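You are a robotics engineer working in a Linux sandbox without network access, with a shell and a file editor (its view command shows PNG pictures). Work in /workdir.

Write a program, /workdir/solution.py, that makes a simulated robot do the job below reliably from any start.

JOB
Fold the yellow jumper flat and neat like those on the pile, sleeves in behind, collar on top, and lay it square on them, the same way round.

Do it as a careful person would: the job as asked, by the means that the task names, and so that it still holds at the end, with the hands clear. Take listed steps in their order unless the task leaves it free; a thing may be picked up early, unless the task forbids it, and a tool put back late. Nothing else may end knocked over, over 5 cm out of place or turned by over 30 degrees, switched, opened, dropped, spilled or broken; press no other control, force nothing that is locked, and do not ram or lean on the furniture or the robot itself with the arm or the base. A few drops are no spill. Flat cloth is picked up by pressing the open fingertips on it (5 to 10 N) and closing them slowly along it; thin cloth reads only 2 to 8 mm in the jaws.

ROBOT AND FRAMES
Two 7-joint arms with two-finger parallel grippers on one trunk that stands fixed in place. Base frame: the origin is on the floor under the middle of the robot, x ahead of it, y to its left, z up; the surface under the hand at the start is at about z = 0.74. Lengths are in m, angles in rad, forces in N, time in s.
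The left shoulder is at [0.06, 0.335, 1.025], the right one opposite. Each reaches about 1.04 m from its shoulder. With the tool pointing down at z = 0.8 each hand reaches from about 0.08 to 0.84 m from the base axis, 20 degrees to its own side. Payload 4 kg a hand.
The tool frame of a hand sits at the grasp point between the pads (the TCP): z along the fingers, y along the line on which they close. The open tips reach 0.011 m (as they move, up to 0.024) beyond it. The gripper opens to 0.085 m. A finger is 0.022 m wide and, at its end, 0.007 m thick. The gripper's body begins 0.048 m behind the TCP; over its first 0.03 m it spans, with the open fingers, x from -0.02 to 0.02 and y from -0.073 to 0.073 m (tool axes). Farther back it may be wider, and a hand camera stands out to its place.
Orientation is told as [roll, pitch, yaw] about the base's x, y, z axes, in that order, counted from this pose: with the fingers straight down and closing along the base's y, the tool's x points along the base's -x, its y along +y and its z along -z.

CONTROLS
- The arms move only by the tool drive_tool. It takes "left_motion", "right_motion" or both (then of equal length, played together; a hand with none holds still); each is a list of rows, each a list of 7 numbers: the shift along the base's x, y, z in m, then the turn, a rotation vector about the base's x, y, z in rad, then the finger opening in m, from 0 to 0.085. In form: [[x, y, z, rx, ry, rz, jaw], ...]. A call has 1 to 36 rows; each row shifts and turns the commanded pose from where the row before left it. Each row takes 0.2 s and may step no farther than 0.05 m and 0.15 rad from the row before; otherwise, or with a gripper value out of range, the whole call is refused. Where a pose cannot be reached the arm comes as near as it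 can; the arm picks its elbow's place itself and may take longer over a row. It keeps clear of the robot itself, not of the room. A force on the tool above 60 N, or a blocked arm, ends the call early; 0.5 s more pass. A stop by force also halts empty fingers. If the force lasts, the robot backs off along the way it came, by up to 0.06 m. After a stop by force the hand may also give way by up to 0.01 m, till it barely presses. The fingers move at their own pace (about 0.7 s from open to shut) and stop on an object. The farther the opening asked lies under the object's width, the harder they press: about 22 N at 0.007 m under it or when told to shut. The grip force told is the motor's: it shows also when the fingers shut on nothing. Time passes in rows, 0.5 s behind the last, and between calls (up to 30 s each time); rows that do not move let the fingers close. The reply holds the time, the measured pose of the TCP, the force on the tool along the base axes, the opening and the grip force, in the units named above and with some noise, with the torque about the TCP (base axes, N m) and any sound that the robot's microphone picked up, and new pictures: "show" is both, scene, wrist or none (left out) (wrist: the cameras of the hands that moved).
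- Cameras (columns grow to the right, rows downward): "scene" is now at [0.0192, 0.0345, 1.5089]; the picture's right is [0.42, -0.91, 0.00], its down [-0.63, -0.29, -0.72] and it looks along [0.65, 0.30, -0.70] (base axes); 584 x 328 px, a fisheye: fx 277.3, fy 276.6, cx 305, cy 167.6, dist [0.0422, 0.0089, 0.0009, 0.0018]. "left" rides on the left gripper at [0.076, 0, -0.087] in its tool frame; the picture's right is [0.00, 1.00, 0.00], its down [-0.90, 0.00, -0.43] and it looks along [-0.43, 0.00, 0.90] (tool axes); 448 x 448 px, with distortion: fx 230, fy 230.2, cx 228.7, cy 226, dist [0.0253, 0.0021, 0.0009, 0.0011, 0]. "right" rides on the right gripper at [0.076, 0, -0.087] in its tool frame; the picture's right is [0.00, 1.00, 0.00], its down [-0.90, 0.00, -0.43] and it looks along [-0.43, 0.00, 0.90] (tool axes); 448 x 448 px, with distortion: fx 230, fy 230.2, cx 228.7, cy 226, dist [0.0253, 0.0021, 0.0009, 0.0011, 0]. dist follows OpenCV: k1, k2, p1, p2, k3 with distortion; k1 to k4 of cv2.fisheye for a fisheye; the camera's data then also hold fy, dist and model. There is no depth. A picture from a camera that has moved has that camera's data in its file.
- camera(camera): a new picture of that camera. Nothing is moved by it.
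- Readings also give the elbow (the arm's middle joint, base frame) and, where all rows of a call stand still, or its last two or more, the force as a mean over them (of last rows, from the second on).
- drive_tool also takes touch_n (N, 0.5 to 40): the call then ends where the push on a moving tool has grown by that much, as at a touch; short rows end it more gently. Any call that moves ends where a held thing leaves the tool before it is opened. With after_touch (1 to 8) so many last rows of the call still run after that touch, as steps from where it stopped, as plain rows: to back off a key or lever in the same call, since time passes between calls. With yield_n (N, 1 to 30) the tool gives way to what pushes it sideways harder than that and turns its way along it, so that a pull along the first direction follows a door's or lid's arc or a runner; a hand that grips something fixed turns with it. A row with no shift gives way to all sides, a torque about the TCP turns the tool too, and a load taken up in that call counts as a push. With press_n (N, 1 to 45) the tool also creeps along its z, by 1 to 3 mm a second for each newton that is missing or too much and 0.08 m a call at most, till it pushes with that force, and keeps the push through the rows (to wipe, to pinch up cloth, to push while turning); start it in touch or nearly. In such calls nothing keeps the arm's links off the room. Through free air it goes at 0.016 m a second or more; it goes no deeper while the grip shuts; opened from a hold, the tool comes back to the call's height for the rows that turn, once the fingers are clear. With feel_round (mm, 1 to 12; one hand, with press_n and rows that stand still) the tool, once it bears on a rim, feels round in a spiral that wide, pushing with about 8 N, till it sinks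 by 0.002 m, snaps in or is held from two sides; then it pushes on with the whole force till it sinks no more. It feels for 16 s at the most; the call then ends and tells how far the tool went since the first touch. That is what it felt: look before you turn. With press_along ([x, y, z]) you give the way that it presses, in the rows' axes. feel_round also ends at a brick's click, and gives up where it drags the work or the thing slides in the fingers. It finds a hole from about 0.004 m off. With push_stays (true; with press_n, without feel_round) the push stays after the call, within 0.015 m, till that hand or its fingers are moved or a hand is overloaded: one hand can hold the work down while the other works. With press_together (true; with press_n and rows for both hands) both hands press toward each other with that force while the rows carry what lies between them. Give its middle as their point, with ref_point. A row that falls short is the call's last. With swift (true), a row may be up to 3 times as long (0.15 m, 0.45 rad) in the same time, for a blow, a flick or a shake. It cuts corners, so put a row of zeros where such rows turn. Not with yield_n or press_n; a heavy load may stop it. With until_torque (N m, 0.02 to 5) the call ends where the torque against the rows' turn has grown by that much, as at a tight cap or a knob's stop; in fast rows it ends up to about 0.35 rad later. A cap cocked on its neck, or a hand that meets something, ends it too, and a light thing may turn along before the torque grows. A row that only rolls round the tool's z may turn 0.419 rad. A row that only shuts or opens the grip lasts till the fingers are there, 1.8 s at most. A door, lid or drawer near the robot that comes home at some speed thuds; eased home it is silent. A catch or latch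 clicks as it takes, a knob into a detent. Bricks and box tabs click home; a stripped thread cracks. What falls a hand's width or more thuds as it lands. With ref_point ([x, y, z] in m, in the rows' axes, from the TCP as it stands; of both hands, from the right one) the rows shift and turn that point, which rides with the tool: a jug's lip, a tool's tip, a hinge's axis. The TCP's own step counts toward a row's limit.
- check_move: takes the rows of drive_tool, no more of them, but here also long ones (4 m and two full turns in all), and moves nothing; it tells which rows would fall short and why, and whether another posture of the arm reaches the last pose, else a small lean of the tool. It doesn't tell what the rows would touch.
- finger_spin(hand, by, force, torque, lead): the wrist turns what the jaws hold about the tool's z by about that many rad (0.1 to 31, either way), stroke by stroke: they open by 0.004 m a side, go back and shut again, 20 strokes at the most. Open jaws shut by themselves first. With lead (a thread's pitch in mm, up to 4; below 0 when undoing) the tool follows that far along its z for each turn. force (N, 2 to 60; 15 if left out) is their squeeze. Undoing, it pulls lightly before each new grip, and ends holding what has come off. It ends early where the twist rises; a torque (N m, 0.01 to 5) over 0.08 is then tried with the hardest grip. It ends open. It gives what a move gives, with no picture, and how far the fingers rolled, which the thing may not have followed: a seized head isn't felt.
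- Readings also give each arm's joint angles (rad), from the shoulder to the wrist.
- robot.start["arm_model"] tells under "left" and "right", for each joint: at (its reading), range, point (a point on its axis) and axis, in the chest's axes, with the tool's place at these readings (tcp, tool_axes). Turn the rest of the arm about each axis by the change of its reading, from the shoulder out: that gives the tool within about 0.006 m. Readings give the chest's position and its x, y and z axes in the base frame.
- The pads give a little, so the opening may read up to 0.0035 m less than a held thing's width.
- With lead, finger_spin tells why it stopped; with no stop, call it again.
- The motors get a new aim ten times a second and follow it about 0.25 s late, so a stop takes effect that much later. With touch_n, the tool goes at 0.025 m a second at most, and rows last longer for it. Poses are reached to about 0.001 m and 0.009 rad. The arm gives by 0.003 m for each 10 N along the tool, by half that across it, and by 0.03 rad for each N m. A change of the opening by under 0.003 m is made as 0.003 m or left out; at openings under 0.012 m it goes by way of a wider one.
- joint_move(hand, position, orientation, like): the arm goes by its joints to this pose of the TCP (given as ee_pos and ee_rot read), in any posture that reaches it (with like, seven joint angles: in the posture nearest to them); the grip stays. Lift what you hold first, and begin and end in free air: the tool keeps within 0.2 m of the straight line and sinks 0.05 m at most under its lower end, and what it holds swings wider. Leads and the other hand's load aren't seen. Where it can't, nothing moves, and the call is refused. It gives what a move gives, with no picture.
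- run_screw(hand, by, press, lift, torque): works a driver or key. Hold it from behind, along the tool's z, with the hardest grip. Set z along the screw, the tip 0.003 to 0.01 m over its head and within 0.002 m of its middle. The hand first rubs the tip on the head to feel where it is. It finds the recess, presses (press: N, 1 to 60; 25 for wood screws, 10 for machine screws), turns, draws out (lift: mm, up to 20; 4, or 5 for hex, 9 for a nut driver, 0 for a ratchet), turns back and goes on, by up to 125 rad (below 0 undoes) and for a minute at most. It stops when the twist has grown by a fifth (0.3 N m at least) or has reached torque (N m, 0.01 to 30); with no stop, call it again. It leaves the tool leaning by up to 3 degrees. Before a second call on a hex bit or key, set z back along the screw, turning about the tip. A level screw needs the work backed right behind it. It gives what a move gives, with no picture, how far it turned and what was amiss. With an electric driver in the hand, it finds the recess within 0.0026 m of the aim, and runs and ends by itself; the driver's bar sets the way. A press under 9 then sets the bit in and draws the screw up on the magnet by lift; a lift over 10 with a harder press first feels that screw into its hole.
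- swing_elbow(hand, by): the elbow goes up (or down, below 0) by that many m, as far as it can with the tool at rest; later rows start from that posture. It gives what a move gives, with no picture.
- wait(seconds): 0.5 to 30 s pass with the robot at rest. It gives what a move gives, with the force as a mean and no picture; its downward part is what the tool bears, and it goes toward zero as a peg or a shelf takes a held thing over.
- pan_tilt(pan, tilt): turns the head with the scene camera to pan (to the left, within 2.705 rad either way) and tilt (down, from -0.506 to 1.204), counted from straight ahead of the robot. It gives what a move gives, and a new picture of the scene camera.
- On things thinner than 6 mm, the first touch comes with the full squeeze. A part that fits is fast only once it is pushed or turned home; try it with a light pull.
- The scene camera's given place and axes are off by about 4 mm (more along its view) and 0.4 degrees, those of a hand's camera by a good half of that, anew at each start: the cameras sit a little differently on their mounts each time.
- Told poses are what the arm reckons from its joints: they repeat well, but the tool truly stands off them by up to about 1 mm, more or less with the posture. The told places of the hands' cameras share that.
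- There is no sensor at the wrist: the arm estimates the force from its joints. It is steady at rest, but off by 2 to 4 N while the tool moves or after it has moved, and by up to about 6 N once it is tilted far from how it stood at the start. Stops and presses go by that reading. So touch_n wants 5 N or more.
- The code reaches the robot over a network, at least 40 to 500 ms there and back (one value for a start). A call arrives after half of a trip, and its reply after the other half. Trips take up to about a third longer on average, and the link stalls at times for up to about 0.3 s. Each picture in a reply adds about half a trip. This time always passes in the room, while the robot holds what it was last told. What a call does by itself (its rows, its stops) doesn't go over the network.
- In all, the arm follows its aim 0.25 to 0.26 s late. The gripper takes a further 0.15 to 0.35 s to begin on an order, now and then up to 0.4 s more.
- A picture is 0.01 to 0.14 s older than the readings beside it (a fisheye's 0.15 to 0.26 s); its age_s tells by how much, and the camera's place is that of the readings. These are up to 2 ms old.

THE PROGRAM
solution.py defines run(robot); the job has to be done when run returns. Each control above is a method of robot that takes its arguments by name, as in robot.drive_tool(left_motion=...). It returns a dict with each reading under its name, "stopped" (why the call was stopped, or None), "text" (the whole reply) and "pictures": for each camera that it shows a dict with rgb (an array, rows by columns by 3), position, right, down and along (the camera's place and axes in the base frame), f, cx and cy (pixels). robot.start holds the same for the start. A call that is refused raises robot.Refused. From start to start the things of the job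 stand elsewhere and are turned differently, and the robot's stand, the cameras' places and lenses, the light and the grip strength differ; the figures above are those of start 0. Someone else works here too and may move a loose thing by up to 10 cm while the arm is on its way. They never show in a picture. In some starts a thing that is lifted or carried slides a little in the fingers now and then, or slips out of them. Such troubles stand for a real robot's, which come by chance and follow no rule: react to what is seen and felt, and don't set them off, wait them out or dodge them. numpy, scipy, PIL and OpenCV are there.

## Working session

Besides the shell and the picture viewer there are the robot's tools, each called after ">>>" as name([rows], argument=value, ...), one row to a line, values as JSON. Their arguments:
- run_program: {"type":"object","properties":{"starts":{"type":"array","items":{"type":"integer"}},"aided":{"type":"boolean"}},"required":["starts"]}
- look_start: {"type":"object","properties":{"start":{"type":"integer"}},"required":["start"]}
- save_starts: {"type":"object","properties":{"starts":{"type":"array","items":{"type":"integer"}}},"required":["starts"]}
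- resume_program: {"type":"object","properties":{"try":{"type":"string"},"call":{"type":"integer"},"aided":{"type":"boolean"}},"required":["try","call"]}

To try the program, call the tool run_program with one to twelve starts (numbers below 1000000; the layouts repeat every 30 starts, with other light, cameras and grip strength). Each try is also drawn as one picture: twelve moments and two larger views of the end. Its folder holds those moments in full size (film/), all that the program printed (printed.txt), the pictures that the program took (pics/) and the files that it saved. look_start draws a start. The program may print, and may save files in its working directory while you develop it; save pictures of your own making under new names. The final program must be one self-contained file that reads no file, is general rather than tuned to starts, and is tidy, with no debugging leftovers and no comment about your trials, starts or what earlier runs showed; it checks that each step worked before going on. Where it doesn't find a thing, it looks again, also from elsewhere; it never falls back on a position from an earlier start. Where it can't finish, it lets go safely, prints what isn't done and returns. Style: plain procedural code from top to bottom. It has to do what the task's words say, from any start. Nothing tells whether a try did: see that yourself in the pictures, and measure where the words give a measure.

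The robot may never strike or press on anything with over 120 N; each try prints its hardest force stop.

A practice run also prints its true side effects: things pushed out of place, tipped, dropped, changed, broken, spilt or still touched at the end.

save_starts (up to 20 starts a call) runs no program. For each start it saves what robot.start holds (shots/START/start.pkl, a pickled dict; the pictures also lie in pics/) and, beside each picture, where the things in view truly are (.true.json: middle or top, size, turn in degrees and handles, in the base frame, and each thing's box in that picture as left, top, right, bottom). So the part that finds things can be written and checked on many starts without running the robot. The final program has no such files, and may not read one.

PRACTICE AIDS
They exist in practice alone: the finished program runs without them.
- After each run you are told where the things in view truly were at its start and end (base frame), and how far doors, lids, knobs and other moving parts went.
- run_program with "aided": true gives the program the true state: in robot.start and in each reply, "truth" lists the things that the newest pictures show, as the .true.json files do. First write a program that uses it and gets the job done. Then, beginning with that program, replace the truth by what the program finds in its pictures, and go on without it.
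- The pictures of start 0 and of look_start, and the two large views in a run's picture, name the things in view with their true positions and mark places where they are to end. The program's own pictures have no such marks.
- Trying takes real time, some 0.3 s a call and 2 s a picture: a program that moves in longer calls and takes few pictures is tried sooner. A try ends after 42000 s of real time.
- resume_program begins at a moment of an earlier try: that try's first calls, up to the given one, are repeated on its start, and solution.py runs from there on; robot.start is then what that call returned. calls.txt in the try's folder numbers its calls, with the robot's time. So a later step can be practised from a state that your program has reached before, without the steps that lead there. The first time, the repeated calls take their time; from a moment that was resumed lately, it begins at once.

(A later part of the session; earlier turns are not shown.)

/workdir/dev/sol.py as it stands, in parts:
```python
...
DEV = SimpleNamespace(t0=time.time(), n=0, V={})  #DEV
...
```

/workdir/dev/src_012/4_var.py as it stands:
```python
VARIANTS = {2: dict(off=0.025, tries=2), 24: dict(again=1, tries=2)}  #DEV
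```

```bash
cd /workdir/dev; cat src/3_steps.py | head -420
```

```text
# ---------------------------------------------------------------- handling cloth

def holds(hand):
    return job.reply[hand + "_finger_gap"] > 0.0008


def carry(ways, **options):
    """Move hands that hold cloth, and check that they still do."""
    reply = move(ways, **options)
    if not all(holds(hand) for hand in ways):
        raise Setback("the cloth has slipped from the fingers")
    return reply


def twist_of(hand):
    """How far the wrist is turned from its plain posture."""
    return wrap(yaw_of(job.turn[hand]) - azimuth(hand, job.position[hand]))


def tips_over(point, z, turn):
    """Where the TCP stands, at height z, when the fingertips are over a point."""
    return at(point + turn.apply([0, 0, 0.021])[:2], z)


def tips_at(hand, point, height, yaw, tilt=UPRIGHT):
    """The waypoint at which the fingertips are at a height over a point, with room to open a little."""
    turn = attitude(hand, at(point - 0.024 * tilt, TABLE + height + 0.024), yaw, tilt)
    return tips_over(point, TABLE + height + finger_drop(turn, 0.024), turn), turn, None


def plan_grip(hand, point, line, opening, one_sided=True, dip=0.03, yaw=None, floor=0.0):
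    """A pinch at a point, floor over the table, that closes along a line.

    The finger that starts farther along the line is tipped lower by the angle dip.
    In a one-sided pinch it sweeps the cloth up to the other one, which stays on the point.
    """
    yaw = nearest_yaw(heading(line) + np.pi / 2, azimuth(hand, point) if yaw is None else yaw)
    turn = level_attitude(hand, at(point + one_sided * line * opening / 2, TABLE + floor + 0.05), yaw, -dip * line)
    closing = turn.apply([0, 1, 0])[:2]
    return SimpleNamespace(point=point, line=line, turn=turn, opening=opening, yaw=yaw, floor=floor,
                           sweep=one_sided * np.sign(closing @ line) * closing * opening / 2)


def effort(hand, grip):
    """How hard it is for a hand to make a grip well."""
    swing = abs(wrap(yaw_of(grip.turn) - grip.yaw))
    return np.linalg.norm(tilt_of(grip.turn)) + 1.5 * swing + 0.1 * distance(hand, grip.point)


def hover(grips):
    """Bring the opened hands over their grips.  Returns the readings there, with close pictures."""
    ways = {}
    for hand, grip in grips.items():
        above = tips_over(grip.point + grip.sweep, TABLE + grip.floor + 0.07, grip.turn)
        high = above + [0, 0, 0.07]
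        halfway = (job.position[hand] + high) / 2
        twist = (twist_of(hand) + wrap(yaw_of(grip.turn) - azimuth(hand, above))) / 2
        ways[hand] = [(halfway, attitude(hand, halfway, azimuth(hand, halfway) + twist), grip.opening),
                      (high, grip.turn, None), (above, None, None)]
    return move(ways, show="wrist")


def press_on(grips, force, idle):
    """Set the open fingertips on the cloth, and push with a force over the idle readings."""
    ways = {}
    for hand, grip in grips.items():
        z = TABLE + grip.floor + finger_drop(grip.turn, grip.opening) - force * GIVE + 0.001
        ways[hand] = [(tips_over(grip.point + grip.sweep, z + gap, grip.turn), grip.turn, None) for gap in (0.015, 0, 0)]
    move(ways)
    for _ in range(4):
        missing = {hand: force + idle[hand + "_force"][2] - job.reply[hand + "_force"][2] for hand in grips}
        if max(map(abs, missing.values())) < 2.2:
            break
        move({hand: [(job.position[hand] - [0, 0, GIVE * missing[hand]], None, None)] for hand in grips})


def close_on(grips):
    """Close pressed fingers slowly along the cloth, and take the push off."""
    ways = {}
    for hand, grip in grips.items():
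        # The tips reach out as they close, and they begin a row later than the arm.
        shares = np.linspace(1, 0, 4)
        lifts = finger_reach(grip.opening * shares) - finger_reach(grip.opening)
        ways[hand] = [(job.position[hand] + at(grip.sweep * (shares[arm] - 1), lifts[arm]), None, grip.opening * shares[jaws])
                      for jaws, arm in ((1, 0), (2, 1), (3, 2), (3, 3), (3, 3))]
    move(ways)
    move({hand: [(job.position[hand] + [0, 0, 0.008], None, None)] for hand in grips}, show=DEV.show)
    for hand in grips:
        if job.reply[hand + "_finger_force"] < 10 and job.reply[hand + "_finger_gap"] > 0.0045:
            move({hand: [(None, None, 0.003), (None, None, 0.0)]})
    log("GRIP", *["%s %.1f lean %.2f yaw off %.2f" % (h[0], 1000 * job.reply[h + "_finger_gap"], np.linalg.norm(tilt_of(g.turn)), wrap(yaw_of(g.turn) - g.yaw)) for h, g in grips.items()])  #DEV


def pinch(grips, cloth=None):
    """Pinch up cloth by the planned grips; with its map, their points are put right from close by."""
    idle = hover(grips)
    for hand, grip in grips.items() if cloth else ():
        grip.point = grip.point + shift_seen(idle["pictures"][hand], cloth, grip.point)
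        span = grip.point + grip.sweep + np.outer([-1, 0, 1], grip.turn.apply([0, 0.03 + grip.opening / 2, 0])[:2])
        if np.abs(local(job.pile, span)).max(0).min() < FOLDED_HALF:
            raise Setback("the pile is in the way")
    for force in (PRESS, PRESS + 1, PRESS + 2):
        press_on(grips, force, idle)
        close_on(grips)
        grips = {hand: grip for hand, grip in grips.items() if not holds(hand)}
        if not grips:
            return
        move({hand: [(job.position[hand] + [0, 0, 0.02], None, None)] + [(None, None, grip.opening)] * 3
              for hand, grip in grips.items()})
        for grip in grips.values():
            grip.point = grip.point - 0.004 * grip.line
            grip.turn = tool_turn(yaw_of(grip.turn), tilt_of(grip.turn) - 0.06 * grip.line)
    raise Setback("a pinch took no cloth")


def let_go(hands, opening=0.04, onward=None):
    """Open the fingers and take the hands up; moving onward first tips a standing pleat over."""
    ways = {}
    for hand in hands:
        point, height, turn = job.position[hand][:2], job.position[hand][2] - TABLE, job.turn[hand]
        ahead = onward[hand] if onward else np.zeros(2)
        ways[hand] = [(None, None, opening), (None, None, None), (None, None, None)]
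        ways[hand] += [pose(hand, point + far * ahead, height + up, yaw_of(turn), tilt_of(turn))
                       for far, up in ((0.016, 0.004), (0.028, 0.014), (0.028, 0.05), (0.02, max(0.15 - height, 0.07)))]
    move(ways)


def turn_over(cloth, point, goal, opening, dip, floor, roll=0.5):
    """Pinch an edge at a point and turn it over to a goal, floor over the table, like a page.

    The hand rolls forward on the way, so that the edge falls the right way.
    """
    ahead = unit(goal - point)
    grips = {hand: plan_grip(hand, point, -ahead, opening, dip=dip) for hand in HANDS}
    hand = min(HANDS, key=lambda h: effort(h, grips[h]) + 0.3 * strain(h, goal))
    grip, travel, way = grips[hand], goal - point, []
    pinch({hand: grip}, cloth)
    yaw = yaw_of(grip.turn)
    for angle in (0.6, 1.2, 1.8, 2.4, np.pi):
        share = (1 - np.cos(angle)) / 2
        height = 0.005 + floor * share + DEV.V.get("arc", 0.4) * np.linalg.norm(travel) * np.sin(angle)
        way.append(tips_at(hand, grip.point + share * travel, height, yaw + min(2 * share, 1) * wrap(grip.yaw - yaw),
                           -roll * share * ahead))
    if np.linalg.norm(travel) > 0.2: carry({hand: way[:3]}, show="scene"); way = way[3:]  #DEV
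    carry({hand: way})
    let_go([hand], 0.023, {hand: ahead})


def slide(frame, goal, floor=0.0):
    """Press open fingertips on the middle of folded cloth, and slide it from its frame to another."""
    turn, middle = angle_between(frame[1], goal[1]), (frame[0] + goal[0]) / 2
    hand = min(HANDS, key=lambda h: max(distance(h, frame[0]), distance(h, goal[0])))
    yaw = azimuth(hand, middle) - turn / 2
    grip = plan_grip(hand, frame[0], left_of(toward(yaw)), 0.08, False, 0.0, yaw, floor + 0.008)
    press_on({hand: grip}, DEV.V.get("push", 5.0), hover({hand: grip}))
    z, way = job.position[hand][2] - finger_drop(grip.turn, grip.opening), []
    for share in np.linspace(0.2, 1, 5):
        point = frame[0] + share * (goal[0] - frame[0])
        held = level_attitude(hand, at(point, z + 0.04), yaw_of(grip.turn) + share * turn)
        way.append((tips_over(point, z + finger_drop(held, grip.opening), held), held, None))
    move({hand: way}, step=0.015, show=DEV.show)
    move({hand: [(job.position[hand] + [0, 0, up], None, None) for up in (0.02, 0.06)]})
    job.middle = goal[0]


def put_down():
    """Lower onto free table whatever is still held, and let go."""
    holding = [hand for hand in HANDS if job.opening[hand] == 0 and holds(hand)]
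    high = [hand for hand in holding if job.position[hand][2] > TABLE + 0.09]
    high = sorted(high, key=lambda hand: -job.position[hand][2])[:1]
    for hand in HANDS:
        if hand not in high and job.opening[hand] < WIDE_OPEN:
            let_go([hand], 0.03)
            move({hand: [parking(hand)]})
    for hand in high:
        free = GRID[job.room > min(0.2, job.room.max() - 0.02)]
        here = job.position[hand][:2]
        point = free[np.argmin(np.linalg.norm(free - here, axis=1) + sum(strain(h, free) for h in HANDS) / 4
                               + strain(hand, free))]
        yaw = azimuth(hand, point)
        move({hand: [pose(hand, here, 0.5, azimuth(hand, here)), pose(hand, point, 0.6, yaw), pose(hand, point, 0.08, yaw)]})
        let_go([hand], WIDE_OPEN)
        job.middle = point


def recover(setback):
    """Tell what went wrong, and get the hands free."""
    print(setback)
    log("SETBACK", setback)  #DEV
    for _ in range(3):
        try:
            return put_down()
        except Setback as hindrance:
            print(hindrance)
            log("SETBACK again", hindrance)  #DEV


# ---------------------------------------------------------------- opening the jumper

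def pinch_end(cloth, hand, end, side):
    """Pinch across a narrow end, and note how the hand is turned to it."""
    tip, axis = end
    most = 0.9 * (distance(hand, tip) < 0.68)
    yaw = azimuth(hand, tip) + np.clip(wrap(heading(side * axis) - azimuth(hand, tip)), -most, most)
    pinch({hand: plan_grip(hand, spot(end, 0, -0.02), left_of(axis), 0.056, False, 0.0, yaw)}, cloth)
    job.end_yaw[hand] = yaw_of(job.turn[hand]) - heading(axis)


def take_lowest_end(holder, side):
    """Let the jumper hang from one hand, trail its lowest end on the table and take that with the other.

    Returns whether it hung as long as it does from cuff to cuff.
    """
    taker = OTHER[holder]
    trail = place_for_trail(taker)
    start, over = job.position[holder][:2], spot(trail, 0, 0.02)
    yaw = azimuth(holder, over)
    carry({holder: [pose(holder, start, max(job.position[holder][2] - TABLE, 0.15), yaw_of(job.turn[holder])),
                    pose(holder, (start + over) / 2, 0.32, yaw), pose(holder, over, 0.45, yaw)]})
    for length in (0.72, 0.5):
        ahead = [spot(trail, 0, v) for v in (0.02, 0.02, 0.02, 0.04, 0.2, 0.34)]
        heights = length + np.array([-0.17, -0.06, 0.05, -0.01, -0.13, -0.26])
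        way = [pose(holder, point, height, azimuth(holder, point)) for point, height in zip(ahead, heights)]
        carry({holder: way[:3]}, step=0.03)
        carry({holder: way[3:]})
        cloth, job.middle = find_cloth([scene_picture(trail[0])]), spot(trail, 0, 0.2)
        u, v = local(trail, cloth.points) if cloth else np.ones((2, 1))
        v = v + (abs(u) > 0.15)
        log("trail", length, v.min())  #DEV
        if v.min() < 0.2:
            pinch_end(cloth, taker, end_of(cloth, cloth.points[np.argmin(v)]), side)
            return length > 0.7 and v.min() < 0.08
    raise Setback("the trailing end does not show")


def lay_by_cuffs(side):
    """Stretch the jumper between its cuffs and lay it down doubled, its top half underneath."""
    place = place_for_folding(side)
    log("cuffs", place)  #DEV
    path = [(0.24, 0.0, 0.58), (0.32, -0.08, 0.42), (0.32, -0.08, 0.335), (0.32, 0.14, 0.14), (0.32, 0.25, 0.06)]
    ways = {}
    for hand in HANDS:
        sign, here = side * SIGN[hand], job.position[hand]
        cuff = spot(place, sign * CUFF[0], CUFF[1])
        along_sleeve = heading(cuff - spot(place, sign * ARMHOLE[0], ARMHOLE[1]))
        twist = np.clip(wrap(along_sleeve + job.end_yaw[hand] - azimuth(hand, cuff)), -2.0, 2.0)
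        ways[hand] = [pose(hand, here[:2], height, yaw_of(job.turn[hand])) for height in (max(here[2] - TABLE, 0.2), 0.6)]
        for (u, v, height), turn in zip(path, [(twist_of(hand) + twist) / 2] + [twist] * 4):
            point = spot(place, sign * u, v)
            ways[hand].append(pose(hand, point, height, azimuth(hand, point) + turn))
        ways[hand] += [tips_at(hand, cuff, height, azimuth(hand, cuff) + twist) for height in (0.02, 0.004)]
    carry({hand: way[:4] for hand, way in ways.items()}, show=DEV.scene)
    carry({hand: way[4:] for hand, way in ways.items()})
    let_go(HANDS, 0.04)
    job.middle = spot(place, 0, 0.12)


def open_by_cuffs(cloth, hand, end):
    """Take one end, pass from lowest end to lowest end until both cuffs are held, and lay them out."""
    side = 1 if job.pile[1] @ unit(job.pile[0]) > 0 else -1
    pinch_end(cloth, hand, end, side)
    for _ in range(4):
        if take_lowest_end(hand, side):
            return lay_by_cuffs(side)
        move({hand: [pose(hand, job.position[hand][:2], 0.12, yaw_of(job.turn[hand]))]})
        move({hand: [(None, None, WIDE_OPEN), (None, None, None), (None, None, None), parking(hand)]})
        hand = OTHER[hand]
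    raise Setback("the cuffs were not found")


def open_out(cloth, hem, length):
    """Turn the lower half of the doubled jumper over, so that it lies at full length."""
    turn_over(cloth, spot(hem, 0, -0.026), spot(hem, 0, -2 * length), 0.038, DEV.V.get("hemdip", 0.1), 0.0, roll=0.3)


def lay_out():
    """Bring the jumper to lie flat and face down with its sleeves out.  Returns what is known of it."""
    laid = opened = False
    for _ in range(10):
        try:
            cloth = look()
            hem = find_hem(cloth)
            if hem is not None:
                body, length = find_body(cloth, hem)
                log("body", body, length, "white", cloth.white.sum() * CELL ** 2)  #DEV
                doubled = length < 0.26
                sleeves = all(find_cuff(cloth, (spot(hem, 0, -0.06), -hem[1]) if doubled else body, s) for s in (1, -1))
                if sleeves and cloth.white.sum() * CELL ** 2 < 0.002:
                    if length > 0.33:
                        return SimpleNamespace(cloth=cloth, body=body, length=length)
                    if doubled and not opened:
                        open_out(cloth, hem, length)
                        opened = True
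                        continue
            end = find_tip(cloth)
            hand = "left" if end[0][1] > cloth.points[:, 1].mean() else "right"
            if DEV.V.pop("swap", 0): hand = OTHER[hand]  #DEV
            if laid and cloth.white.sum() * CELL ** 2 > 0.004:
                # It has come down the wrong way round, so the hands change cuffs.
                ends = [end, end_of(cloth, cloth.points[np.argmax(np.linalg.norm(cloth.points - end[0], axis=1))])]
                hand, end = min(zip((OTHER[hand], hand), ends), key=lambda pair: distance(pair[0], pair[1][0]))
            if distance(hand, end[0]) > 0.92:
                hand = OTHER[hand]
            laid = opened = False
            open_by_cuffs(cloth, hand, end)
            laid = True
        except Setback as setback:
            recover(setback)
    raise Setback("the jumper does not lie flat")


# ---------------------------------------------------------------- folding

def work_on(jumper, step, *arguments, last=False):
    """Do a step on the flat jumper, again if it goes wrong, and map the jumper after all but the last."""
    for _ in range(3):
        outline = local(jumper.body, GRID[rim_of(jumper.cloth)])
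        try:
            step(jumper, *arguments)
            done = True
        except Setback as setback:
            recover(setback)
            done = False
        if done and last:
            return
        jumper.cloth = look(0.42)
        body, fit = follow_body(jumper.body, outline, jumper.cloth, 0.016)
        if fit < 0.55:
            body, fit = follow_body(jumper.body, outline, jumper.cloth, 0.11)
        if fit < 0.4:
            raise Setback("the jumper has lost its shape")
        jumper.body = body
        if done:
            return
    raise Setback("a fold did not work")


def half_widths(jumper, side, levels):
    outward = side * left_of(jumper.body[1])
    return np.array([edge_along(jumper.cloth, spot(jumper.body, 0, v), outward) for v in levels])


def fold_line(v):
    """Where a side is folded at v; the fold bulges out beyond that between the grips."""
    return np.interp(v, [ARMHOLE[1], LENGTH], [FOLDED_HALF - 0.006, FOLDED_HALF - 0.01])


def fold_flap(jumper, side, v):
    """Fold a side in by its edge at v."""
    outward, edge = side * left_of(jumper.body[1]), half_widths(jumper, side, [v])[0]
    u = min(edge, CHEST_HALF) - (0.022 if edge < CHEST_HALF + 0.02 else 0.028)
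    point = spot(jumper.body, side * u, v)
    turn_over(jumper.cloth, point, point - 2 * max(u - fold_line(v), 0.005) * outward, 0.036, 0.03, 0.001)


def trim_side(jumper, side, first, allowed):
    """Fold a side in, from v = first down, where it is wider than allowed.  Returns whether it was."""
    levels = np.arange(first, jumper.length - 0.02, 0.01)
    widths = half_widths(jumper, side, levels)
    log("side", side, 1000 * widths[::2])  #DEV
    if widths.max() > allowed:
        widest = np.average(levels, weights=np.maximum(widths - widths.max() + 0.012, 0))
        work_on(jumper, fold_flap, side, min(widest, jumper.length - 0.035))
    return widths.max() > allowed


def flip_sleeve(jumper, side):
    """Turn a sleeve over at its root, and lay it taut down and across the back."""
    cuff = find_cuff(jumper.cloth, jumper.body, side)
    if cuff is None:
        raise Setback("a cuff does not show")
    point, axis = spot(cuff, 0, -0.03), cuff[1]
    root = (spot(jumper.body, side * (2 * fold_line(0) - SHOULDER_POINT[0]), SHOULDER_POINT[1]), jumper.body[1])
    radius, across, down = 0.7 * SLEEVE, 0.068, 0.965 * SLEEVE
    path = [(radius * np.cos(angle), 0.61 * SLEEVE, 0.9 * radius * np.sin(angle)) for angle in (0.6, 1.2, 1.8, 2.35)]
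    path += [(-1.5 * across, down - 0.04, 0.06), (-across, down, 0.007)]
    goal = spot(root, -side * across, down)
    ahead = unit(goal - root[0])
    swing = angle_between(-axis, ahead)
    grips = {hand: plan_grip(hand, point, axis, 0.044, yaw=azimuth(hand, goal) - swing / 2) for hand in HANDS}
    hand = min(HANDS, key=lambda h: effort(h, grips[h]) + strain(h, goal))
    log("sleeve", side, np.array(local(jumper.body, point)), hand, swing)  #DEV
    pinch({hand: grips[hand]}, jumper.cloth)
    yaw = yaw_of(job.turn[hand])
    carry({hand: [tips_at(hand, point, 0.05, yaw, tilt_of(job.turn[hand]))]
           + [tips_at(hand, spot(root, side * u, v), height, yaw + share * swing, -0.4 * share ** 2 * ahead)
              for (u, v, height), share in zip(path, (0.1, 0.25, 0.4, 0.6, 0.85, 1))]})
    let_go([hand], 0.024, {hand: ahead})


def middle_of(jumper):
    return spot(jumper.body, 0, LENGTH / 2), jumper.body[1]


def slide_body(jumper, goal):
    slide(middle_of(jumper), goal)
    jumper.body = (spot(goal, 0, -LENGTH / 2), goal[1])


def make_room(jumper):
    """Slide the flat jumper away from whatever lies too near for the fingers."""
    middle, flanks = middle_of(jumper), body_footprint(-LENGTH / 2)
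    goal = better_place(middle, np.transpose(local(middle, jumper.cloth.points[::400])),
                        lambda frames: 20 * np.maximum(0.005 - room_for(frames, flanks), 0))
    if DEV.V.get("room"): goal = (spot(middle, DEV.V["room"], 0), middle[1])  #DEV
    if goal is not None:
        work_on(jumper, slide_body, goal)


def fold_sides(jumper):
    """Fold both sides and the sleeves onto the back, to the width of the pile."""
    for side in (1, -1):
        work_on(jumper, fold_flap, side, ARMHOLE[1])
        if trim_side(jumper, side, 0.23, FOLDED_HALF + 0.006):
            trim_side(jumper, side, 0.23, FOLDED_HALF + 0.014)
    for side in (1, -1):
        work_on(jumper, flip_sleeve, side)
    for side in (1, -1):
        trim_side(jumper, side, 0.06, FOLDED_HALF + 0.02)
```

```bash
cd /workdir/dev; sed -n 420,600p src/3_steps.py; cat src/4_var.py; cat build.py; cat mock.py; cat hooks.py
```

```text
def fold_in_half(jumper):
    """Bring the collar over onto the hem."""
    cloth, middle, axis = jumper.cloth, middle_of(jumper), jumper.body[1]
    top, hem = (np.median([edge_along(cloth, spot(middle, u, 0), s * axis) for u in (-0.04, 0, 0.04)]) for s in (-1, 1))
    if abs(top + hem - LENGTH) > 0.03 or np.percentile(abs(local(middle, cloth.points)[0]), 99) > FOLDED_HALF + 0.025:
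        raise Setback("the sides are not folded neatly")
    left, right = (half_widths(jumper, side, np.linspace(0.25, 0.34, 5)).mean() for side in (1, -1))
    depth = DEV.V.get("depth", 0.027)
    v = depth - edge_along(cloth, middle[0], -axis)
    log("top", top, "hem", hem, left, right, v)  #DEV
    turn_over(cloth, spot(middle, 0, v), spot(middle, (left - right) / 2, hem - top - v + 0.01), depth + 0.011, 0.13, 0.006)
    job.middle = spot(middle, 0, hem / 2)


# ---------------------------------------------------------------- onto the pile

def lifting_trouble(frames, half):
    """How hard it is for both hands to take a packet, half as long, by the sides of its collar end."""
    v, points, cost = half - 0.045, {}, 0.2 * (1 - frames[1] @ job.pile[1])
    for hand, side in sides_at_pile().items():
        points[hand] = spot(frames, side * 0.065, v)
        places = np.column_stack([points[hand], np.full(len(points[hand]), TRAVEL)])
        cost += 8 * shortfall(hand, places, -LIFT_DIP * side * left_of(frames[1]))
        cost += 5 * np.maximum(0.32 - distance(hand, points[hand]), 0)
        cost += 20 * np.maximum(-room_for(frames, [(side * (FOLDED_HALF + HAND_ROOM), v + d) for d in (-0.03, 0.02)]), 0)
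    return cost + 5 * np.maximum(0.09 - arm_gap(points["left"], points["right"]), 0)


def lift_packet(cloth, packet, dip):
    """Take the packet by both sides of its collar end, and check that the hem comes up too."""
    frame, axis, half = packet.frame, packet.frame[1], packet.length / 2
    sides, grips = sides_at_pile(), {}
    for hand, side in sides.items():
        start, outward = spot(frame, 0, half - 0.045), side * left_of(axis)
        point = start + (edge_along(cloth, start, outward) - 0.019) * outward
        grips[hand] = plan_grip(hand, point, outward, 0.042, False, dip)
        grips[hand].tilt = -dip * outward
    pinch(grips, cloth)
    lifted = carry({hand: [tips_at(hand, grip.point - 0.04 * axis, 0.06, yaw_of(grip.turn), grip.tilt + 0.15 * axis)]
                    for hand, grip in grips.items()}, show="wrist")
    for hand, grip in grips.items():
        u, v = np.mgrid[-0.03:0:8j, 0.028:0.04:4j]
        corner = grip.point + spot((np.zeros(2), axis), sides[hand] * u, v)
        left = (sort_colours(colours(lifted["pictures"][hand], corner, TABLE + 0.003)) == CLOTH).mean()
        log("hem left", hand, left)  #DEV
        if left > 0.5:
            move({h: [tips_at(h, g.point, 0.008, yaw_of(g.turn), g.tilt)] for h, g in grips.items()})
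            raise Setback("the hem has stayed on the table")
    return grips


def lay_on_pile(packet, grips):
    """Carry the hanging packet over, set its fold on the pile's edge and lay it down toward the collar."""
    turn = angle_between(packet.frame[1], job.pile[1])
    places = {hand: local(packet.frame, grip.point) for hand, grip in grips.items()}
    # The less the hands are pitched, the farther the packet hangs out behind them.
    for back, pitch in ((0.075, 0.7), (0.06, 0.5), (0.045, 0.2), (0.03, 0.0), (0.015, 0.0)):
        if max(distance(hand, spot(job.pile, u, -back)) for hand, (u, v) in places.items()) < 1.02:
            break
    ways = {}
    for hand, grip in grips.items():
        u, v = places[hand]
        hanging, yaw = PILE_HEIGHT + v + packet.length / 2 - 0.025 * (0.7 - pitch), yaw_of(grip.turn)
        u -= 0.001 * np.sign(u)
        ways[hand] = [tips_at(hand, spot(packet.frame, u, v - 0.08), hanging + 0.04, yaw, grip.tilt + pitch * packet.frame[1])]
        u += DEV.V.get("off", 0)  #DEV
        for along, height, lean in ((-back - 0.005, hanging + 0.04, pitch), (-back, hanging, pitch),
                                    (max(v - 0.045, -back), PILE_HEIGHT + 0.07, 0.65 * pitch), (v + 0.002, PILE_HEIGHT + 0.006, 0)):
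            ways[hand].append(tips_at(hand, spot(job.pile, u, along), height, yaw + turn,
                                      turned(grip.tilt, turn) + lean * job.pile[1]))
    log("lay", back, pitch, turn)  #DEV
    carry({hand: way[:2] for hand, way in ways.items()}, show=DEV.scene)
    carry({hand: way[2:] for hand, way in ways.items()}, show=DEV.show)
    let_go(HANDS, 0.035)


def take_to_pile(axis):
    """Bring the packet to where both hands reach it, and lay it on the pile.  Returns how it was measured."""
    slides = misses = 0
    while misses < 3:
        cloth = look(0.3, TABLE + 0.012)
        packet = measure_packet(cloth, axis)
        if DEV.V.pop("again", 0): raise Setback("forced")  #DEV
        if DEV.V.get("pat"): pat(packet, DEV.V.pop("pat")); continue  #DEV
        half = packet.length / 2
        goal = better_place(packet.frame, [(u * FOLDED_HALF, v * half) for u in (-1, 0, 1) for v in (-1, 0, 1)],
                            lambda frames: lifting_trouble(frames, half), 0.1 * np.arange(-9, 10))
        if goal is not None and slides < 3:
            slide(packet.frame, goal)
            axis, slides = goal[1], slides + 1
            continue
        measure_pile(job.pile[0])
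        try:
            grips = lift_packet(cloth, packet, LIFT_DIP + 0.06 * misses)
        except Setback as setback:
            recover(setback)
            axis, misses = packet.frame[1], misses + 1
            continue
        lay_on_pile(packet, grips)
        return packet
    raise Setback("the packet could not be lifted")


def square_up(packet):
    """Check how the packet lies on the pile, and slide it square if it is a little off."""
    for slides_left in (2, 1, 0):
        park()
        band, knit = find_band(picture_from_above(job.pile[0], 0.38), PILE_TOP + 0.015, job.pile[0])
        if band is None:
            raise Setback("the jumper does not lie neatly on the pile")
        axis = turned(band[1] * np.sign(band[1] @ job.pile[1]), -packet.slant)
        frame = (band[0] - spot((np.zeros(2), axis), *packet.band), axis)
        offset, turn = np.abs(local(job.pile, frame[0])).max(), abs(angle_between(axis, job.pile[1]))
        overhang = np.percentile(np.abs(local(job.pile, knit)).max(0), 99.5) - FOLDED_HALF
        log("final", np.array(local(job.pile, frame[0])), angle_between(job.pile[1], axis), "overhang", overhang, np.percentile(local(job.pile, knit), [0.2, 99.8], axis=1).T.ravel())  #DEV
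        if offset < 0.011 and turn < 0.12 or offset > 0.07 or not slides_left:
            break
        park()
        slide(frame, job.pile, PILE_HEIGHT)
    if offset > 0.022 or turn > 0.22 or overhang > 0.025:
        raise Setback("the jumper does not lie square on the pile")


def clear_pile():
    """Take the jumper back to the table if it lies on the pile."""
    park()
    if find_cloth([scene_picture(job.pile[0])]) is None:
        hand = min(HANDS, key=lambda h: distance(h, job.pile[0]))
        across = left_of(toward(azimuth(hand, job.pile[0])))
        pinch({hand: plan_grip(hand, job.pile[0], across, 0.04, False, 0.0, floor=PILE_HEIGHT + 0.008)})
        carry({hand: [pose(hand, job.pile[0], 0.3, yaw_of(job.turn[hand]))]}, step=0.02)
        put_down()


def run(robot):
    job.robot, job.position, job.turn, job.end_yaw = robot, {}, {}, {}
    job.opening = {hand: WIDE_OPEN for hand in HANDS}
    take_readings(robot.start)
    job.middle = (job.position["left"][:2] + job.position["right"][:2]) / 2
    DEV.show, DEV.scene = "wrist", "scene"  #DEV
    try:
        survey()
    except Setback as setback:
        print("Not done:", setback)
        return
    DEV.V = variant(); log(DEV.V)  #DEV
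    folded = False
    for attempt in range(DEV.V.get("tries", 1)):
        try:
            if folded:
                clear_pile()
            jumper = lay_out()
            if attempt or DEV.V.get("flat"): break  #DEV
            make_room(jumper)
            fold_sides(jumper)
            work_on(jumper, fold_in_half, last=True)
            folded = True
            square_up(take_to_pile(jumper.body[1]))
            if DEV.V.get("off"): raise Setback("forced")  #DEV
            print("The jumper lies folded on the pile.")
            break
        except Setback as setback:
            recover(setback)
    else:
        print("Not done: the jumper does not lie folded on the pile.")
    park()
    side_views()  #DEV
    print("real", round(time.time() - DEV.t0))  #DEV


VARIANTS = {}  #DEV
import sys,glob,re
src=''.join(open(f).read() for f in sorted(glob.glob('/workdir/dev/src/[1-9]_*.py')))
if len(sys.argv)>1 and sys.argv[1]=='final':
    src=''.join(l for l in src.splitlines(True) if not l.rstrip().endswith('#DEV'))
else:
    src=src.replace('job = SimpleNamespace()\n','job = SimpleNamespace()\n'+open('/workdir/dev/src/0_dev.py').read(),1)
open(sys.argv[2] if len(sys.argv)>2 else '/workdir/solution.py','w').write(src)
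# kinematic mock with a drawn scene: finds plain bugs and unreachable rows
import sys,os,pickle,glob,json,traceback; sys.path.insert(0,'/workdir/dev'); os.makedirs('/tmp/mock',exist_ok=True); os.chdir('/tmp/mock')
import sol; from sol import *
sol.keep=lambda *a:None; sol.draw=lambda *a:None
class R:
    class Refused(Exception): pass
    def __init__(s,i):
        s.start=pickle.load(open(f'/workdir/shots/{i}/start.pkl','rb'))
        t=json.load(open(glob.glob(f'/workdir/shots/{i}/pics/*scene.true.json')[0])); t=t['things'] if isinstance(t,dict) else t
        h=[x for x in t if x['name']=='yellow jumper'][0]; p=max([x for x in t if 'folded' in x['name']],key=lambda x:x['centre'][2])
        s.pile=(np.array(p['centre'][:2]),toward(np.radians(p['yaw']+90))); find_table([s.start['pictures']['scene']]); P=GRID[job.table]; s.lo,s.hi=P.min(0),P.max(0)
        if s.hi[1]-s.lo[1]<1.1: s.hi[1]=s.lo[1]+1.2
        s.p={k:np.array(s.start[k+'_ee_pos']) for k in HANDS}; s.q={k:Rotation.from_euler('xyz',s.start[k+'_ee_rot']) for k in HANDS}; s.g={k:.085 for k in HANDS}
        s.scene=dict(s.start['pictures']['scene']); s.t=0; s.worst={}; s.near={}; s.awake=0; s.band=None
        f=(np.array(h['centre'][:2]),s.pile[1]); s.shape(f,[(.09,.09),(-.07,.09),(-.07,.08),(-.15,.08),(-.15,.03),(-.07,.03),(-.07,-.09),(.09,-.09)])
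    def shape(s,f,pts): s.poly=np.array([spot(f,*q) for q in pts])
    def sym(s,f,pts): s.shape(f,pts+[(-u,v) for u,v in pts[::-1]])
    def render(s,pic):
        H,W=pic['rgb'].shape[:2]; x,y=np.meshgrid((np.arange(W)-pic['cx'])/pic['f'],(np.arange(H)-pic['cy'])/pic['fy']); r=np.hypot(x,y)+1e-9
        if pic['model']=='fisheye':
            t=r/(1+.042*r*r); t=r/(1+.042*t*t+.009*t**4); d=np.stack([x/r*np.sin(t),y/r*np.sin(t),np.cos(t)],-1)
        else: k=1+pic['dist'][0]*r*r*.95; d=np.stack([x/k,y/k,x*0+1],-1)
        d=d@np.array([pic['right'],pic['down'],pic['along']]); hit=lambda z:pic['position'][:2]+d[...,:2]*((z-pic['position'][2])/np.minimum(d[...,2],-1e-3))[...,None]
        im=np.full((H,W,3),40,np.uint8); P=hit(TABLE); im[((P>s.lo)&(P<s.hi)).all(-1)]=(85,130,105)
        m=np.zeros(GRID.shape[:2],np.uint8); cv2.fillPoly(m,[((s.poly-CORNER)/CELL)[:,::-1].round().astype(np.int32)],1); im[lookup(m,hit(TABLE+.004))>0]=(175,130,50)
        if s.band:
            u,v=local(s.band,hit(.752)); im[(abs(u)<.08)&((abs(abs(v+.015)-.026)<.003)|(abs(v+.015)/.019+abs(u%.031-.0155)/.014<1))]=(225,210,180)
        for z in (.745,.76,.775,.791):
            u,v=local(s.pile,hit(z)); im[np.maximum(abs(u),abs(v))<.084]=(175,130,50)
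        im[(abs(u)<.084)&((abs(abs(v+.015)-.026)<.003)|(abs(v+.015)/.019+abs(u%.031-.0155)/.014<1))]=(225,210,180)
        for k in HANDS:
            if s.g[k]==0 and s.p[k][2]>1.4:
                a=project(pic,np.array([s.p[k]-[0,0,.3],s.p[k]-[0,0,.7]])).astype(int); cv2.line(im,tuple(a[0].tolist()),tuple(a[1].tolist()),(175,130,50),12)
        return dict(pic,rgb=im)
    def pic(s,c):
        if c=='scene': return s.render(s.scene)
        T=s.q[c].as_matrix()@np.diag([-1,1,-1.]); return s.render(dict(s.start['pictures'][c],position=s.p[c]+T@[.076,0,-.087],right=T@[0,1,0],down=T@unit([-.9,0,-.43]),along=T@unit([-.43,0,.9])))
    def reply(s,cams=()):
        r=dict(stopped=None,text='',time_s=s.t,pictures={c:s.pic(c) for c in cams})
        for k in HANDS: r.update({k+'_ee_pos':s.p[k].tolist(),k+'_ee_rot':s.q[k].as_euler('xyz').tolist(),k+'_force':[0,0,8*(s.p[k][2]<.775)],k+'_finger_gap':max(s.g[k],.003),k+'_finger_force':20,k+'_joint angles':[0,.5,0,1.3,0,1.3,0]})
        return r
    def balls(s,k):
        T=s.q[k].as_matrix()@np.diag([-1,1,-1.]); w=.042+s.g[k]*.36
        B=np.array([[0,0,.012,.012],[0,w-.02,-.06,.024],[0,.02-w,-.06,.024],[0,0,-.1,.045],[.076,.028,-.097,.02],[.076,-.028,-.097,.02]]+[[0,0,-z,.047] for z in (.16,.22,.28,.31)])
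        P=s.p[k]+B[:,:3]@T.T; w=P[-1]-SHOULDER[k]; d=np.linalg.norm(w); el=np.arcsin(w[2]/d)-np.arccos(np.clip((d*d+.314**2-.42**2)/(2*d*.314),-1,1))
        f=np.r_[unit(w[:2])*np.cos(el),np.sin(el)]; return np.r_[P,P[-1]-np.outer([.08,.16,.24,.31],f)],np.r_[B[:,3],[.05]*4],d
    def drive_tool(s,show='none',**kw):
        M={k:kw[k+'_motion'] for k in HANDS if k+'_motion' in kw}; n=len(next(iter(M.values()))); assert 1<=n<=36; c=caller(3)
        if 0 in s.g.values(): s.awake+=n*.2+.8
        for i in range(n):
            for k in M:
                r=np.array(M[k][i]); assert np.linalg.norm(r[:3])<=(.15 if kw.get('swift') else .05) and np.linalg.norm(r[3:6])<=(.45 if kw.get('swift') else .15) and 0<=r[6]<=.085,r
                s.p[k]=s.p[k]+r[:3]; s.q[k]=Rotation.from_rotvec(r[3:6])*s.q[k]; s.g[k]=r[6]
            A,B=s.balls('left'),s.balls('right'); gap=(np.linalg.norm(A[0][:,None]-B[0],axis=-1)-A[1][:,None]-B[1]).min()
            if gap<.012: s.near[c+' arms']=min(s.near.get(c+' arms',1),round(gap,3))
            for k,(P,rad,d) in zip(HANDS,(A,B)):
                if d>.728: s.worst[c]=max(s.worst.get(c,0),round(d,3))
                u,v=local(s.pile,P[:,:2]); g=(np.hypot(np.hypot(np.maximum(abs(u)-.1,0),np.maximum(abs(v)-.1,0)),np.maximum(P[:,2]-.791,0))-rad)[c.startswith(('lay_on_pile','clear_pile')):].min()
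                if g<.005: s.near[c+' pile']=min(s.near.get(c+' pile',1),round(g,3))
                g=(P[1:,2]-rad[1:]).min()-TABLE
                if g<.005: s.near[c+' table']=min(s.near.get(c+' table',1),round(g,3))
        s.t+=n*.2+.5; return s.reply({'none':[],'wrist':list(M),'scene':['scene']}[show] if show=='wrist' and 'close_on' not in c else [])
    def joint_move(s,hand,position,orientation,like): s.p[hand]=np.array(position); s.q[hand]=Rotation.from_euler('xyz',orientation); return s.reply()
    def pan_tilt(s,pan,tilt):
        a=np.r_[toward(pan)*np.cos(tilt),-np.sin(tilt)]; r=np.r_[-left_of(toward(pan)),0]; s.scene.update(along=a,right=r,down=np.cross(a,r)); return s.reply()
    def camera(s,camera): return dict(pictures={camera:s.pic(camera)})
def caller(k):
    f=sys._getframe(k-1)
    while f.f_code.co_name in('move','carry','<dictcomp>','<listcomp>'): f=f.f_back
    n=f.f_code.co_name
    while f.f_code.co_name in('pinch','turn_over','let_go','pinch_end','close_on','_co','new','press_on','hover'): f=f.f_back
    return n if n==f.f_code.co_name else f.f_code.co_name+'.'+n
def after(name,fn):
    if not hasattr(sol,name): return
    old=getattr(sol,name)
    def new(*a,**k): r=old(*a,**k); fn(r,*a); return r
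    setattr(sol,name,new)
L={}
exec(open('/workdir/dev/hooks.py').read())
for i in map(int,sys.argv[1:]):
    open('log.txt','w'); rb=R(i)
    try: sol.run(rb)
    except Exception: traceback.print_exc()
    print(i,'t',round(rb.t),'held',round(rb.awake),'far',{k:float(v) for k,v in rb.worst.items()},'near',{k:float(v) for k,v in rb.near.items()})
def _trail(r,*a): L.update(trail=r); rb.sym(r,[(.022,-.04),(.05,.2),(.05,.3)])
after('place_for_trail',_trail)
after("place_for_folding",lambda r,*a:L.update(body=r,cuffs={1:False,-1:False}))
def both(): rb.shape(L['body'],L[1]+[(-u,v) for u,v in L[-1][::-1]])
def _lb(r,*a):
    for s in (1,-1): L[s]=[(.125,-.045),(.127,.045)]+([(.365,.115),(.36,.16)] if L['cuffs'][s] else [(.335,.275),(.3,.3)])+[(.14,.165)]
    both()
after('lay_by_cuffs',_lb)
ZF=[(.08,.365),(.085,.17),(.27,.22),(.29,.19),(.085,.07),(.08,.02),(.047,0)]
ZR=[(.08,.365),(.085,.17),(.28,.16),(.29,.12),(.085,.05),(.08,.02),(.047,0)]
ST=[(.08,.365),(.085,.17),(.08,.02),(.047,0)]
def _oo(r,*a):
    L['body']=(spot(L['body'],-.02,.07),L['body'][1])
    for s in (1,-1): L[s]=[(.125,.365),(.145,.15)]+([(.36,.16),(.365,.115)] if L['cuffs'][s] else [(.3,.28),(.335,.255)])+[(.128,.04),(.047,0)]
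    both()
after('open_out',_oo)
def _ff(r,j,side,v): Z=ZR if L['cuffs'][side] else ZF; L[side]=Z if v>.2 else [(.12,.365)]+Z[1:]; both()
after('fold_flap',_ff)
def _fs(r,j,side): L[side]=ST; both()
after('flip_sleeve',_fs)
def _pk(f): rb.sym(f,[(.08,.09),(.085,-.09)]); rb.band=f
after('fold_in_half',lambda r,*a:_pk((job.middle,L['body'][1])))
def _sl(r,f,g,*a):
    if rb.band: _pk(g)
    else: L['body']=(spot(g,0,-LENGTH/2),g[1]); both()
    rb.near['slide%d'%len(rb.near)]=round(np.linalg.norm(f[0]-g[0]),2)
after('slide',_sl)
def _lf(r,*a): rb.sym((np.zeros(2),np.ones(2)),[(.01,0),(.01,.01)]); rb.band=None
_old=sol.close_on
def _co(g):
    _old(g)
    if rb.band: _lf(0)
sol.close_on=_co
```

```bash
cd /workdir/dev; cat > src/4_var.py <<'EOF'
VARIANTS = {0: dict(), 3: dict(depth=0.045), 9: dict(pat=15), 15: dict(), 20: dict(depth=0.045, pat=15), 26: dict(room=0.05), 14: dict(), 5: dict(off=0.025, tries=2), 2: dict(again=1, tries=2), 24: dict(depth=0.045), 7: dict(arc=0.47, pat=25), 10: dict(arc=0.33)}  #DEV
EOF
python3 build.py dev /workdir/dev/sol.py; time timeout 560 python3 mock.py 14 5 2 24 7 10 26 20 2>&1 | tail -60
```

```text
The jumper lies folded on the pile.
real 10
14 t 292 held 93 far {} near {'slide0': 0.08}
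forced
the jumper was not found
the jumper was not found
the jumper was not found
the jumper was not found
the jumper was not found
the jumper was not found
the jumper was not found
the jumper was not found
the jumper was not found
the jumper was not found
the jumper does not lie flat
Not done: the jumper does not lie folded on the pile.
real 24
5 t 306 held 105 far {'open_out.hover': 0.73} near {'slide0': 0.05}
forced
real 37
2 t 322 held 124 far {} near {}
The jumper lies folded on the pile.
real 47
24 t 302 held 94 far {} near {'slide0': 0.17}
The jumper lies folded on the pile.
real 57
7 t 328 held 95 far {} near {'slide0': 0.14}
The jumper lies folded on the pile.
real 68
10 t 304 held 93 far {'slide.hover': 0.729} near {'slide0': 0.21}
The jumper lies folded on the pile.
real 78
26 t 319 held 93 far {'fold_flap.hover': 0.729} near {'slide0': 0.05, 'slide1': 0.32}
The jumper lies folded on the pile.
real 89
20 t 331 held 93 far {'fold_flap.hover': 0.73} near {'slide0': 0.26}
real	1m29.444s
user	1m26.149s
sys	0m3.928s
```

```bash
cd /workdir; python3 dev/build.py; cp -r dev/src dev/src_013; python3 -c "import ast;ast.parse(open('solution.py').read())"
```

```text
(no output)
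```

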